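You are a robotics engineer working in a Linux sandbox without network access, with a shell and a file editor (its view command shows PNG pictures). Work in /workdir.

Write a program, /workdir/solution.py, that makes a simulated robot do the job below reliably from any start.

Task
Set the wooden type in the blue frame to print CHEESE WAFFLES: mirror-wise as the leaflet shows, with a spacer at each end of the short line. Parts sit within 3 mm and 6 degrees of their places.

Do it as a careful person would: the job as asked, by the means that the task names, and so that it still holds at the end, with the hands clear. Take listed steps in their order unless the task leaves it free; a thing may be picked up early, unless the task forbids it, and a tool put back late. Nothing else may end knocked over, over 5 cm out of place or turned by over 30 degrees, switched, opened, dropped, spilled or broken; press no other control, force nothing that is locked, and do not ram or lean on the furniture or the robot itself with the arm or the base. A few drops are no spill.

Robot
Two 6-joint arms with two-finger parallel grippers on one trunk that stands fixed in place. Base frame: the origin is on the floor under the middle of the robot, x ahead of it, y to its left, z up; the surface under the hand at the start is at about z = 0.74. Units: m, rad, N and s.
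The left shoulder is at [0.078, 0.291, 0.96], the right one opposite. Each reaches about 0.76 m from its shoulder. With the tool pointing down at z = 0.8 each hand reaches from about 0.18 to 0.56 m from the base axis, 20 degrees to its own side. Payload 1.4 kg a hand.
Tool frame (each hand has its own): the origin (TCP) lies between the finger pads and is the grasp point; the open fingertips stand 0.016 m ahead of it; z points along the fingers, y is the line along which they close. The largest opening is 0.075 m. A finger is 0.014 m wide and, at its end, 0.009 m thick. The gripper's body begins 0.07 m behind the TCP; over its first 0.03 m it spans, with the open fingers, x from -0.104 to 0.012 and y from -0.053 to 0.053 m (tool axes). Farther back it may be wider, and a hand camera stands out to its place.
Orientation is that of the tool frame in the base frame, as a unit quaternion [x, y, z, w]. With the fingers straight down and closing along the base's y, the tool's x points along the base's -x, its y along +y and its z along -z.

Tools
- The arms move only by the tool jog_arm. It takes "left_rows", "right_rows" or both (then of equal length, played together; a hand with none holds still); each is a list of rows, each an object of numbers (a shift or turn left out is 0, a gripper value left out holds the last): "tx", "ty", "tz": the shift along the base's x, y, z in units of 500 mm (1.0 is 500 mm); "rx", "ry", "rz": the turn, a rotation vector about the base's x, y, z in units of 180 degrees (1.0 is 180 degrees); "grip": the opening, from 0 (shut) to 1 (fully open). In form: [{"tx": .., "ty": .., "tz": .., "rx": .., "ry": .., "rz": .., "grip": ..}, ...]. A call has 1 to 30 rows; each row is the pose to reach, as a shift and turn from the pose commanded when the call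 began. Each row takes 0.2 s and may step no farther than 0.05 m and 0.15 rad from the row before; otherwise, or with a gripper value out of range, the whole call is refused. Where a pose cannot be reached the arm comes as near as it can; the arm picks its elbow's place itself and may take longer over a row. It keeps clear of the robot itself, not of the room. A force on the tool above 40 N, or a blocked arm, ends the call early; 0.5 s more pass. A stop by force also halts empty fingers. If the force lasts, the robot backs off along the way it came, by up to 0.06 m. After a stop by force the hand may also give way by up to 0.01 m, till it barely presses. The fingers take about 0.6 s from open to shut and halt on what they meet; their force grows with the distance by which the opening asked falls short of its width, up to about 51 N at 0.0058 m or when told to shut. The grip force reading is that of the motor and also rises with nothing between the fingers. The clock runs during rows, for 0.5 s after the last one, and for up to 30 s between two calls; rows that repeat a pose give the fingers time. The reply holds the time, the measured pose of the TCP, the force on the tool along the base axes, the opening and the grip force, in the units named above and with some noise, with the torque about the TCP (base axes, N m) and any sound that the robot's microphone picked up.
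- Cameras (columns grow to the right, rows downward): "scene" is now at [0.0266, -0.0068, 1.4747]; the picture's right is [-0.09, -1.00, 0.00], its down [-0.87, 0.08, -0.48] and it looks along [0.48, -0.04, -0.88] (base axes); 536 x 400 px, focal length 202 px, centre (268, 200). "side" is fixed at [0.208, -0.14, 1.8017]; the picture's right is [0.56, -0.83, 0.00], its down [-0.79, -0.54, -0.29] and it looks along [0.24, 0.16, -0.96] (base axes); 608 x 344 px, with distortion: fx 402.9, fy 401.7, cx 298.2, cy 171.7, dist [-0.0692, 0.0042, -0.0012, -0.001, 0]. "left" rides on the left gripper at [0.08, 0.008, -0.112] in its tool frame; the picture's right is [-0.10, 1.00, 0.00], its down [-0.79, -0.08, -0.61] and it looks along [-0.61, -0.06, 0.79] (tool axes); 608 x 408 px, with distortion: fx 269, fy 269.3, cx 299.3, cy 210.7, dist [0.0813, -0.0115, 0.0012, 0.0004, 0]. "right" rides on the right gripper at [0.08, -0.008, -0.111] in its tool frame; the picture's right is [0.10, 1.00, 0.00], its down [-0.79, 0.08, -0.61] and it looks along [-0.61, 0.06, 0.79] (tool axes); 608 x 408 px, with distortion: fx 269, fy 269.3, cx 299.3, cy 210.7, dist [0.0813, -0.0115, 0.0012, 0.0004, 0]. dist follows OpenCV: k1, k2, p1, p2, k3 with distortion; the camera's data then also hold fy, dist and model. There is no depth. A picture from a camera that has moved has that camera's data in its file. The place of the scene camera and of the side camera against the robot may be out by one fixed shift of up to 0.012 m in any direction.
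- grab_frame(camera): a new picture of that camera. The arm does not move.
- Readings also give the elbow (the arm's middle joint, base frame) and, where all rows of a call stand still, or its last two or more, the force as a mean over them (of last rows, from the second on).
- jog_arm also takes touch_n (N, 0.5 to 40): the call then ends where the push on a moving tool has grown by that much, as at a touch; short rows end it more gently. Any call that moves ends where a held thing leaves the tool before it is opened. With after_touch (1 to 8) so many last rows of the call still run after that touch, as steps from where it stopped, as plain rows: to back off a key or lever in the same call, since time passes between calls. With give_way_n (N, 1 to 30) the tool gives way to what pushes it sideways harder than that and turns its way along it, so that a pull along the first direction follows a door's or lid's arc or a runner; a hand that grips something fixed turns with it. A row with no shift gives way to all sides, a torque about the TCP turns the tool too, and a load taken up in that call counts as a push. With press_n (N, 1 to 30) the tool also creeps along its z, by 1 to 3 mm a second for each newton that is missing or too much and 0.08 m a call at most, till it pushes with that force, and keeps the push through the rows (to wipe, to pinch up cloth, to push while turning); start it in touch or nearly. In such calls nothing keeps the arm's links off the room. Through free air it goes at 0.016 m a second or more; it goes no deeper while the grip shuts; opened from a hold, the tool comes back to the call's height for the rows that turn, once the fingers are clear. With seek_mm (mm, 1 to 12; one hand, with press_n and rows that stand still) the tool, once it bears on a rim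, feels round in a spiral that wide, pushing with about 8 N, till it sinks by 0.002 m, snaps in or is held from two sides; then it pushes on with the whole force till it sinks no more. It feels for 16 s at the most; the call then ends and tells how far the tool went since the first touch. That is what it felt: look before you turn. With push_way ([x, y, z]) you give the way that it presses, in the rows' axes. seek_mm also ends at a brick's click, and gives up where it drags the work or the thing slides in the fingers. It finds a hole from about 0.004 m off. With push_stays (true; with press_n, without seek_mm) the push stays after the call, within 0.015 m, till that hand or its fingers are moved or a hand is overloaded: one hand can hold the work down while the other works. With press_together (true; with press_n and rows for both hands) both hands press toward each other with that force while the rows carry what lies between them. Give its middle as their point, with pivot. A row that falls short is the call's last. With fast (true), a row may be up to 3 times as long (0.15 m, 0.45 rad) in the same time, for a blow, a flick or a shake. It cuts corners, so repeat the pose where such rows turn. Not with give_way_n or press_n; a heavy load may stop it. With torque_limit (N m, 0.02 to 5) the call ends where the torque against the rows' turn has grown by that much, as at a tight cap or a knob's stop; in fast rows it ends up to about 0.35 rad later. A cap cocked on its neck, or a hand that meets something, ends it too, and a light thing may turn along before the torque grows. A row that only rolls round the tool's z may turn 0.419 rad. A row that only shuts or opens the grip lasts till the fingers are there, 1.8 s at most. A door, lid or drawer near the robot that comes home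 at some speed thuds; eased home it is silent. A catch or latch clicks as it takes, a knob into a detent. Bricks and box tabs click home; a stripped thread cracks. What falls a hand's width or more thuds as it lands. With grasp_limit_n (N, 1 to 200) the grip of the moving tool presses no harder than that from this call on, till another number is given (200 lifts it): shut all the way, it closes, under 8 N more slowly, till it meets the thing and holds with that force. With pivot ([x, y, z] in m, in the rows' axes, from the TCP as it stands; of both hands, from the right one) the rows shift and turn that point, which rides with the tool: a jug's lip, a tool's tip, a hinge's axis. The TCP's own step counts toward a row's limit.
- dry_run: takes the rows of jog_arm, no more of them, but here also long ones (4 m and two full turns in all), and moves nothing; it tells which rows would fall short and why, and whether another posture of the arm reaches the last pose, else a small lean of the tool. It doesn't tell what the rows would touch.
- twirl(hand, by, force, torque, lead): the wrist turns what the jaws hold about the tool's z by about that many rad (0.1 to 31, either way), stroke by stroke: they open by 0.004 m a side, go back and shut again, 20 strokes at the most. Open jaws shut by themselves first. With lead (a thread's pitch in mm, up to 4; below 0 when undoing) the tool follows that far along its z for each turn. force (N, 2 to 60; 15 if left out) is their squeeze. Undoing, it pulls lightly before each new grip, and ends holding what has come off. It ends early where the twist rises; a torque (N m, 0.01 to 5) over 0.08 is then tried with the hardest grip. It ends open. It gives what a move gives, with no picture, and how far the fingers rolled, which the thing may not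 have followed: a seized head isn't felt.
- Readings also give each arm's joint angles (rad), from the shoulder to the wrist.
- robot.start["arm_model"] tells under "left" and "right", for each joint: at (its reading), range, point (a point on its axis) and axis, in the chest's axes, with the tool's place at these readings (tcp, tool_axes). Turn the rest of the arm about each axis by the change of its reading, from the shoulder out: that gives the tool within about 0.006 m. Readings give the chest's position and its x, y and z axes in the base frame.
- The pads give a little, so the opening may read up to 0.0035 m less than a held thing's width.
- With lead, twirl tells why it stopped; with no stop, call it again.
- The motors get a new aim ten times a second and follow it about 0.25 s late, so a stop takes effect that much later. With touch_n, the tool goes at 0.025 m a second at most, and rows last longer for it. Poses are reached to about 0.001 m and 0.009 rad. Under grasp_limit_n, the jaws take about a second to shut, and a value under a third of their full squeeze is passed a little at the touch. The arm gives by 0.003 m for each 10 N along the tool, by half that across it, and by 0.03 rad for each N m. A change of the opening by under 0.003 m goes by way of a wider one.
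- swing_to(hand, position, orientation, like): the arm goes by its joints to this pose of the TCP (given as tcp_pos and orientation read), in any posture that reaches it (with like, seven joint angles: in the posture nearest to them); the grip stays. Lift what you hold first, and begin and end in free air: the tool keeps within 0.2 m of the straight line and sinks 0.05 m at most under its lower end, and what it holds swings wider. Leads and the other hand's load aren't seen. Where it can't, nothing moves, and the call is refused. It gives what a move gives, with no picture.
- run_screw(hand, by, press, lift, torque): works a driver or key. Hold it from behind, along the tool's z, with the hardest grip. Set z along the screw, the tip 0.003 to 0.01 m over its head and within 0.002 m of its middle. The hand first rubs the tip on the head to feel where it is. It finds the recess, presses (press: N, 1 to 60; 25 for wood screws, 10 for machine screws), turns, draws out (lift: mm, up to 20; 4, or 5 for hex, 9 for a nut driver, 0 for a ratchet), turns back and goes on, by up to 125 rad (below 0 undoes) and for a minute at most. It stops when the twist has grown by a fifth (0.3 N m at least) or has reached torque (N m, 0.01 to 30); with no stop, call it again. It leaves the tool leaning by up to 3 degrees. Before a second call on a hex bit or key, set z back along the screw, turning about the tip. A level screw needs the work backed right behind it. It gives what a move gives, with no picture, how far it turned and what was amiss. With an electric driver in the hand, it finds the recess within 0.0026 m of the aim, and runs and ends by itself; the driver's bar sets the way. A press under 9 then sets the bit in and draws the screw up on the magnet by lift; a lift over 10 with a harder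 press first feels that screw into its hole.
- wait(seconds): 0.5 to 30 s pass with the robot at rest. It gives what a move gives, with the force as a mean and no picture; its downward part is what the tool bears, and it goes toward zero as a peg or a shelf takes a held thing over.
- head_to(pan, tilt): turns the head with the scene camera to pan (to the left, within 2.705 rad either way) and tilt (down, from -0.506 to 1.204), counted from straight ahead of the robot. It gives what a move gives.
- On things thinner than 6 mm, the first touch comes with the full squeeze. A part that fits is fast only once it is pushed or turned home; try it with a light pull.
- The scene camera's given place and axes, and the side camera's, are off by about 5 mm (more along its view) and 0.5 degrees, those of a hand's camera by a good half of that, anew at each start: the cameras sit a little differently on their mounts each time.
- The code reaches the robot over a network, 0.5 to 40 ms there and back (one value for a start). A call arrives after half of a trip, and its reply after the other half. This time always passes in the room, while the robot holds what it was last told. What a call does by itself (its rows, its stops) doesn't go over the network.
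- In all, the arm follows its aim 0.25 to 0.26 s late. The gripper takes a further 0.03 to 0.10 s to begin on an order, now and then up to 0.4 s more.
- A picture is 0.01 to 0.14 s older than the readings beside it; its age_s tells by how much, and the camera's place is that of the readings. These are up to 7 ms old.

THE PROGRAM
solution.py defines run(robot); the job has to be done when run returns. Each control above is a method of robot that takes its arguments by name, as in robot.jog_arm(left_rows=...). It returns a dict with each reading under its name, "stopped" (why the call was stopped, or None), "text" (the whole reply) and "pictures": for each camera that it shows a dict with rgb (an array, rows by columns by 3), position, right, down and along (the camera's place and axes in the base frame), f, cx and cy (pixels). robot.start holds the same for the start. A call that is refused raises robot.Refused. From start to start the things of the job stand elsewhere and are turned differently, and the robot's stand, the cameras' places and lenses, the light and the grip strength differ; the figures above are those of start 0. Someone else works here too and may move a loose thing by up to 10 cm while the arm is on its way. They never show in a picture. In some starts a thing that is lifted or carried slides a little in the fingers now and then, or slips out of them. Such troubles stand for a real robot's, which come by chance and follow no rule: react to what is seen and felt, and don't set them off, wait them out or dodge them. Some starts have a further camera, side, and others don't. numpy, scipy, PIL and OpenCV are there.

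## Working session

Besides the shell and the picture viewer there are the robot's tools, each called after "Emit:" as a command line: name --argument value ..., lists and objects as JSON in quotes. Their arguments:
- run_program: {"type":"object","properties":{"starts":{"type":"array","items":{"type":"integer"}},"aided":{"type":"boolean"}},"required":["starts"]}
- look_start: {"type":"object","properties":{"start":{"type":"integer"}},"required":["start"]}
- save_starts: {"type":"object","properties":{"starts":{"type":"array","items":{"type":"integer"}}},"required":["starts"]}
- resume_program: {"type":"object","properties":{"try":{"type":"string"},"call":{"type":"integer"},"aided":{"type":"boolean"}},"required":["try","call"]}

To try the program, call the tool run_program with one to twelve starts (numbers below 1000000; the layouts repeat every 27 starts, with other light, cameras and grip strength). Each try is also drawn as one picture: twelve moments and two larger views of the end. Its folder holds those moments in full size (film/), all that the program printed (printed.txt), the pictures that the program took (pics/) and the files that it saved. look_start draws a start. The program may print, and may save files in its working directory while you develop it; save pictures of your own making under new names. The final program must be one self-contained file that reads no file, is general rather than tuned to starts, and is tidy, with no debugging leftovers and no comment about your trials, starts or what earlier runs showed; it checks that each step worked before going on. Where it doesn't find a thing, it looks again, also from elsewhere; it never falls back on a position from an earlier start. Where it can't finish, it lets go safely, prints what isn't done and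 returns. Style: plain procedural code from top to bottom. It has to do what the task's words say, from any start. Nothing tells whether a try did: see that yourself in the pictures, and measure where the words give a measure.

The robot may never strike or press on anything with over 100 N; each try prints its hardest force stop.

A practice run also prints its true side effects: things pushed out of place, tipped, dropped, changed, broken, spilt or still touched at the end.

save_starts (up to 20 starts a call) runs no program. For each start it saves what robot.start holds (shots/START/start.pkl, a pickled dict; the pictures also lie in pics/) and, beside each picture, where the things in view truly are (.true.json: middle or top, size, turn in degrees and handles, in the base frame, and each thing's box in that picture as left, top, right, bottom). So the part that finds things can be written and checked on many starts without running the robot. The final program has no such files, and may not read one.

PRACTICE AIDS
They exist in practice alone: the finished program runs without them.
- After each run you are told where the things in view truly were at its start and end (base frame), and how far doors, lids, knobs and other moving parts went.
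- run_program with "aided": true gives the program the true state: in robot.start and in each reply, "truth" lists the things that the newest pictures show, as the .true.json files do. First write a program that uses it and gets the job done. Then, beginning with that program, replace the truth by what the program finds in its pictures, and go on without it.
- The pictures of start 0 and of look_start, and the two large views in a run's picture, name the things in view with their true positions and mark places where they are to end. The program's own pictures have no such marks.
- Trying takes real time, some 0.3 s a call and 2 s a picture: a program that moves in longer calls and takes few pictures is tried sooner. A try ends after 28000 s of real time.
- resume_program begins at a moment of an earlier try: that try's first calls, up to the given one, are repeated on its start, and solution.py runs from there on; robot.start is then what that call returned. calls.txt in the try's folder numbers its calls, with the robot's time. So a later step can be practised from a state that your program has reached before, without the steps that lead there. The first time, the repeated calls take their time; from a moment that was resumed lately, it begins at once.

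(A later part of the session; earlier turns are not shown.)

```bash
cd /workdir; cat > exp/z55.py <<'EOF'
import numpy as np
# true end poses as reported for run 039: frame, then c h e e s e w a f f l e s _ _
R={
753:".45 -.136 -151;.414 -.188 -151;.433 -.177 -151;.51 -.134 -151;.452 -.166 -151;.494 -.081 -151;.472 -.155 -151;.378 -.146 -151;.397 -.135 -151;.436 -.114 -151;.417 -.124 -151;.455 -.103 -151;.474 -.092 -151;.491 -.145 29;.399 -.195 29;.524 -.125 29",
751:".503 -.127 -66;.55 -.168 -67;.541 -.148 -67;.524 -.107 -67;.533 -.127 -67;.452 -.078 -67;.461 -.099 -66;.505 -.199 -66;.496 -.179 -67;.488 -.159 -67;.479 -.139 -67;.47 -.119 -66;.506 -.067 -67;.515 -.087 -67;.556 -.183 113;.5 -.052 -67",
741:".505 .029 -102;.52 -.031 -101;.524 -.01 -101;.534 .033 -101;.542 .077 -101;.538 .055 79;.529 .012 -101;.465 -.031 -102;.47 -.01 -102;.478 .033 -102;.474 .012 -102;.483 .055 -102;.487 .077 -102;.492 .099 77;.517 -.047 -102;.545 .093 -100",
729:".381 -.034 95;.413 -.087 -85;.41 -.065 95;.35 .007 -85;.409 -.044 -85;.404 0 95;.407 -.022 -85;.36 -.103 -85;.358 -.081 -85;.356 -.059 -85;.354 -.037 -85;.352 -.015 -85;.403 .022 -85;.348 .029 -85;.414 -.104 -85;.401 .039 -85",
730:".438 -.107 -91;.464 -.164 -91;.464 -.142 89;.466 -.054 -91;.465 -.12 -91;.465 -.076 89;.412 -.064 -91;.41 -.174 -91;.41 -.152 -91;.411 -.13 -91;.411 -.108 -91;.411 -.086 -91;.465 -.098 -91;.412 -.042 89;.463 -.18 89;.466 -.037 87",
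731:".329 -.045 -92;.355 -.102 -92;.355 -.08 89;.304 -.001 -92;.356 -.058 -91;.305 .021 -92;.358 .008 -91;.3 -.111 -92;.301 -.089 -92;.302 -.067 -92;.302 -.045 -92;.303 -.023 -92;.357 -.036 -91;.358 -.014 -91;.359 .025 89;.354 -.118 88",
733:".425 -.01 12;.376 -.048 -168;.397 -.044 12;.483 -.025 -168;.419 -.039 -168;.483 .03 10;.461 .025 -168;.354 .003 -168;.375 .007 -168;.418 .016 -168;.397 .012 -168;.44 .021 -168;.44 -.034 -168;.462 -.029 12;.359 -.051 12;.5 -.022 -168",
737:".338 .05 -90;.365 -.006 -90;.365 .016 -90;.311 .093 -90;.365 .06 -90;.365 .082 -90;.365 .104 -90;.311 -.017 -90;.311 .005 -90;.311 .049 -90;.311 .027 -90;.311 .071 -90;.365 .038 -90;.311 .115 -90;.365 -.023 -90;.365 .121 90",
739:".447 -.088 -97;.468 -.147 -97;.47 -.125 -96;.473 -.104 -96;.426 -.043 -97;.478 -.06 -96;.481 -.038 -96;.413 -.152 -97;.415 -.13 -97;.418 -.108 -97;.42 -.086 -97;.423 -.064 -97;.475 -.082 -96;.428 -.021 83;.466 -.164 83;.483 -.02 -95",
744:".51 -.112 -93;.534 -.169 -93;.535 -.147 87;.538 -.103 -93;.537 -.125 -93;.486 -.046 -93;.485 -.068 -93;.48 -.178 -93;.481 -.156 -93;.483 -.112 -93;.482 -.134 -93;.485 -.09 -93;.54 -.059 -93;.539 -.081 -93;.534 -.186 -93;.541 -.043 -93",
754:".338 -.15 -90;.365 -.206 -90;.365 -.184 -90;.365 -.14 -90;.365 -.162 -90;.311 -.085 90;.365 -.096 -90;.311 -.217 -90;.311 -.195 -90;.311 -.151 -90;.311 -.173 -90;.311 -.129 -90;.311 -.107 -90;.365 -.118 90;.365 -.08 -90;.365 -.223 90",
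742:".438 .038 -91;.464 -.018 -91;.465 .004 89;.467 .092 -91;.412 .082 -91;.466 .07 89;.465 .026 -91;.41 -.028 -91;.41 -.006 -91;.411 .038 -91;.411 .016 -91;.412 .06 -91;.465 .048 -91;.412 .104 -91;.464 -.035 89;.466 .108 -91"}
K="CHEESEWAFFLES__"
P=[]
for text,y in (("_CHEESE_",27),("WAFFLES",-27)):
    e=77.0     # line centred in its slot: the strictest reading, as the type is packed to one end
    for k in text:
        w=11 if k=='_' else 22; P.append((k,e-w/2,y)); e-=w
for n,s in R.items():
    A=np.array([[float(v) for v in t.split()] for t in s.split(';')]); f=A[0]; A=A[1:]
    yaw=f[2] if np.cos(np.radians(f[2]-A[0,2]))>0 else f[2]+180
    c,sn=np.cos(np.radians(yaw)),np.sin(np.radians(yaw)); d=(A[:,:2]-f[:2])*1e3; L=np.c_[d@(c,sn),d@(-sn,c)]
    used=set(); em=am=0
    for k,x,y in P:
        i=min((i for i in range(15) if K[i]==k),key=lambda i:np.hypot(*(L[i]-(x,y)))); used.add(i)
        per=180 if k in 'HS_' else 360
        em=max(em,np.hypot(*(L[i]-(x,y)))); am=max(am,abs((A[i,2]-yaw+per/2)%per-per/2))
    print(n,len(used),'parts, worst %.1f mm, %.0f deg'%(em,am))
EOF
python3 exp/z55.py
```

```text
753 15 parts, worst 2.0 mm, 0 deg
751 15 parts, worst 1.9 mm, 1 deg
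741 15 parts, worst 1.7 mm, 2 deg
729 15 parts, worst 1.6 mm, 0 deg
730 15 parts, worst 1.6 mm, 2 deg
731 15 parts, worst 1.4 mm, 1 deg
733 15 parts, worst 1.7 mm, 2 deg
737 15 parts, worst 1.5 mm, 0 deg
739 15 parts, worst 2.0 mm, 2 deg
744 15 parts, worst 1.6 mm, 0 deg
754 15 parts, worst 1.5 mm, 0 deg
742 15 parts, worst 1.2 mm, 0 deg
```

View /workdir/runs/039_start739/film.png

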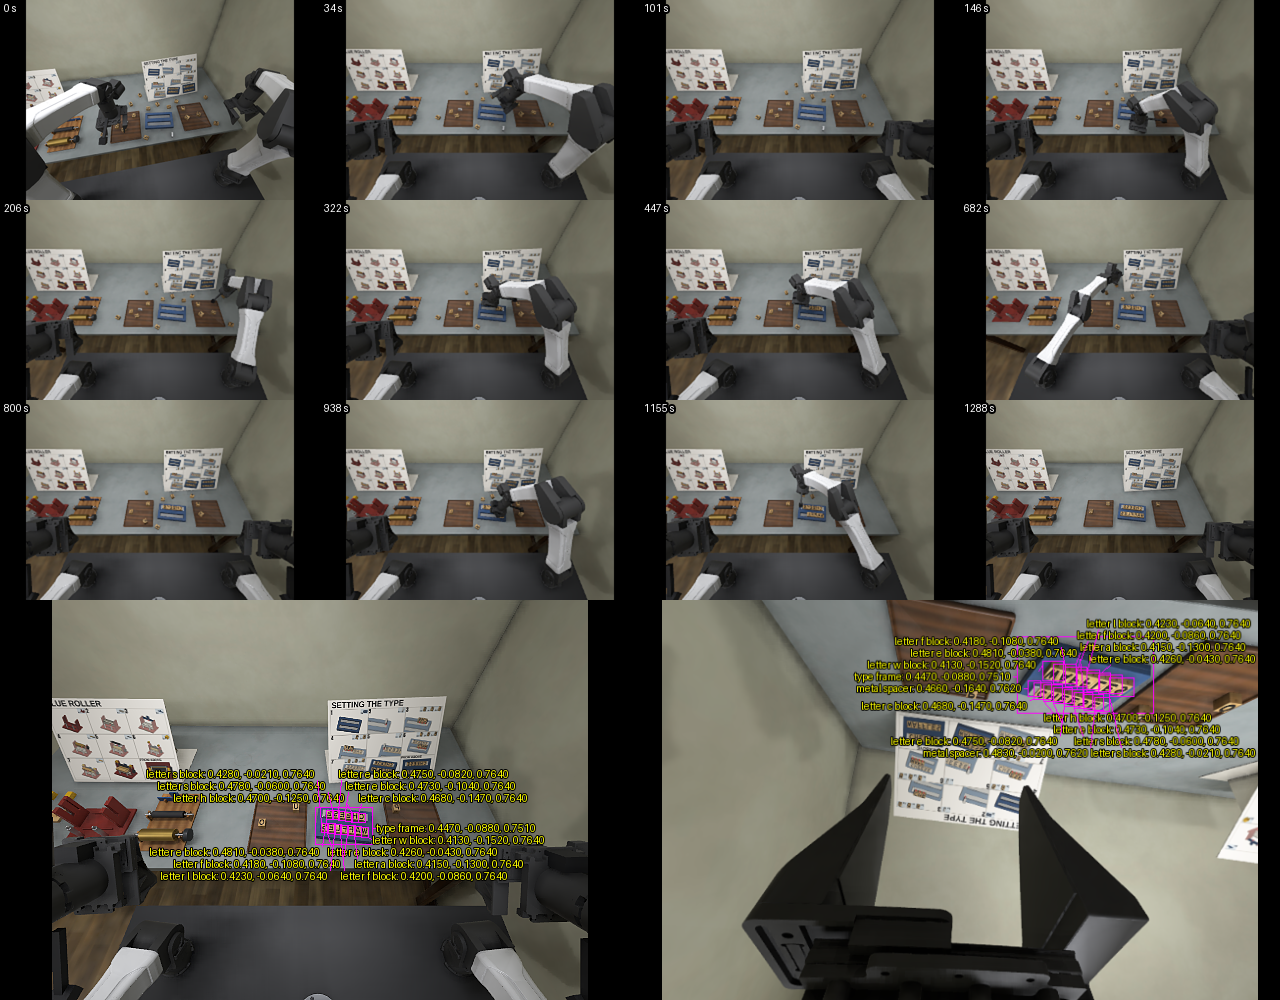

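```bash
cd /workdir; sed -n '200,206p' runs/039_start739/calls.txt | cut -c1-220; for d in runs/039_start*; do cmp -s $d/solution.py solution.py && s=same || s=DIFF; echo "$d $s calls=$(wc -l < $d/calls.txt) grips=$(grep -c grasp_limit $d/calls.txt) flagged=$(grep -ci 'stop\|refus\|left the\|slip\|thud' $d/calls.txt)"; done; echo; grep -n "^\s*#" solution.py | grep -v -- "-----" | cut -c1-170; echo; grep -n "print(\|import \|open(\|truth\|pickle\|class " solution.py | cut -c1-150; grep -n -i "start [0-9]\|trial\|debug\|earlier run\|layout" solution.py
```

```text
200 366.4 s jog_arm
201 368.7 s jog_arm
202 369.6 s jog_arm
203 371.5 s jog_arm
204 374.1 s jog_arm
205 374.1 s grab_frame
206 377.3 s jog_arm
runs/039_start729 same calls=544 grips=0 flagged=0
runs/039_start730 same calls=603 grips=0 flagged=0
runs/039_start731 same calls=586 grips=0 flagged=0
runs/039_start733 same calls=697 grips=0 flagged=0
runs/039_start737 same calls=497 grips=0 flagged=0
runs/039_start739 same calls=729 grips=0 flagged=0
runs/039_start741 same calls=610 grips=0 flagged=0
runs/039_start742 same calls=610 grips=0 flagged=0
runs/039_start744 same calls=623 grips=0 flagged=0
runs/039_start751 same calls=636 grips=0 flagged=0
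runs/039_start753 same calls=614 grips=0 flagged=0
runs/039_start754 same calls=689 grips=0 flagged=0

15:# The lines in the leaflet's order. Each is set from right to left; '_' is a spacer.
18:# Heights of the table, a tray's floor and wall and the frame's top, and the sizes of things (m).
24:# An arm's build, and for each joint its range, give and friction (rad) and its stiffness (N m / rad).
282:# Balls (x, y, z, radius) in the tool frame that enclose the camera, the gripper's body and the wrist.
382:# A finger's outline in the tool frame (mm), with y counted from its pad.
706:# The middle lines of the letters' strokes (mm), as they print. O, P and U are spare type.
800:            # A tray's corner looks much like an L, but its wood is less yellow.
1061:# Points (x, z in the tool frame) along a finger's lower outline, which widens in steps toward its root.
1369:        # The fingers rest on something, which tells nothing about the joints' friction.
1412:    # Rows are relative; an absolute move keeps their small errors from adding up.
1420:    # A spacer is low, and slips from a shallow grip; but beside a tray's wall the fingers get no deeper.
1427:            # The fingers may have passed over its top, so it is looked for lower down next time.

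7:import functools
8:import itertools
10:import cv2
11:import numpy as np
12:from scipy.optimize import least_squares
13:from scipy.spatial.transform import Rotation
1728:        print("Nothing is set: the frame and the leaflet were not found.")
1731:        print("Nothing is set: the hands' cameras could not make out the frame.")
1738:        print("Not set, or not seen to sit right:", ", ".join(place["name"] for place in faulty))
1740:        print("Both lines are set.")
```

```bash
cd /workdir; python3 - <<'EOF'
import glob,os,cv2,numpy as np
T=[]
for d in sorted(glob.glob('runs/039_start*')):
    f=sorted(glob.glob(d+'/pics/*.png'),key=lambda f:int(os.path.basename(f).split('_')[0]))[-1]
    im=cv2.resize(cv2.imread(f),(608,408))[:250,80:528].copy(); cv2.putText(im,d[-3:],(4,18),0,.6,(0,255,255),2); T.append(im)
cv2.imwrite('view/a.png',np.vstack([np.hstack(T[i:i+3]) for i in range(0,12,3)]))
EOF
```

```text
(no output)
```

View /workdir/view/a.png

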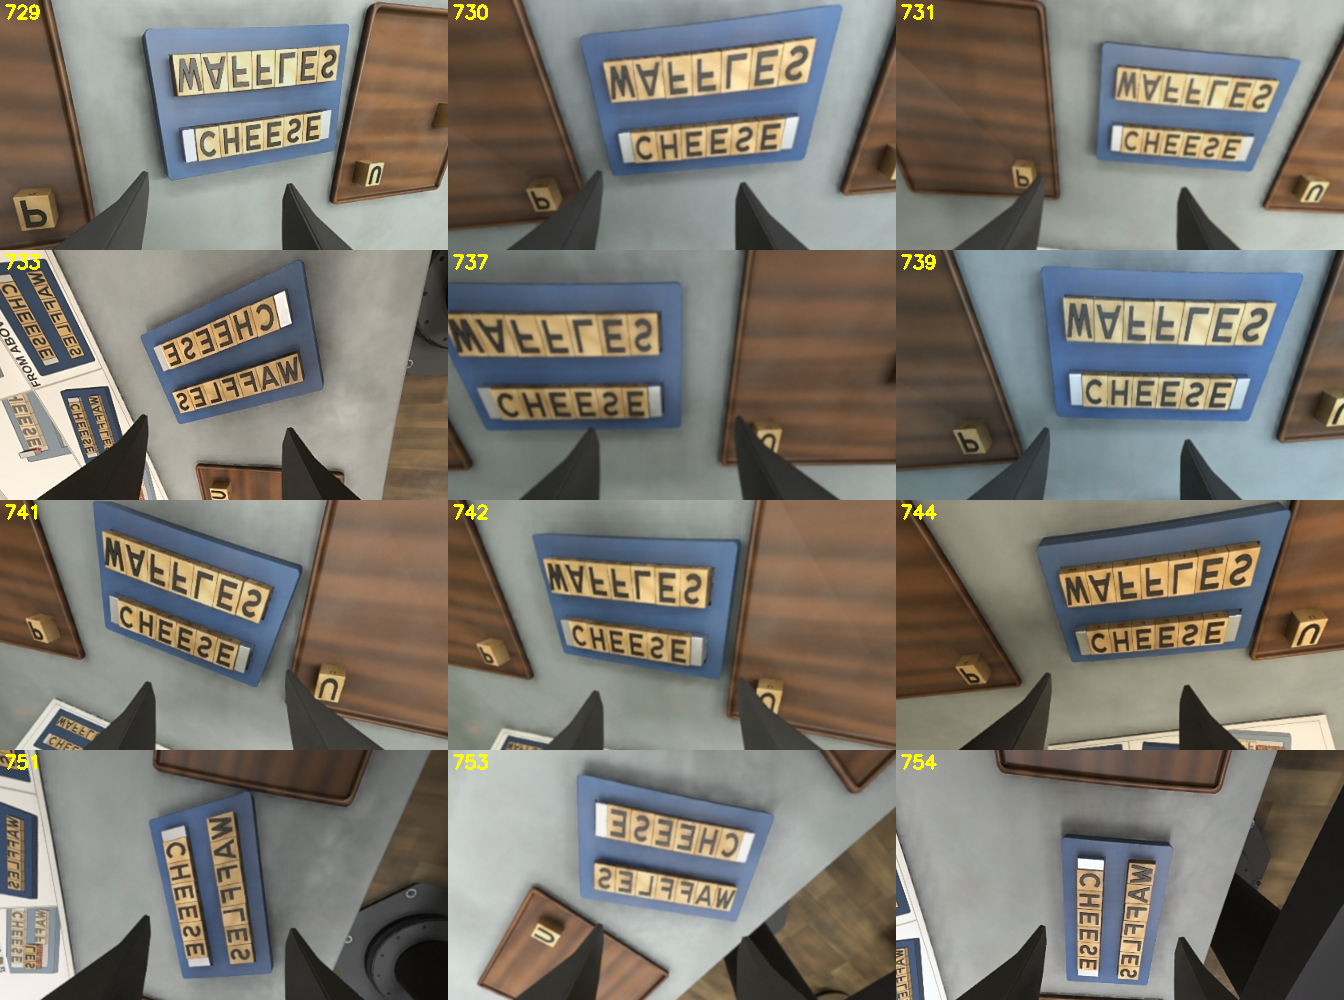

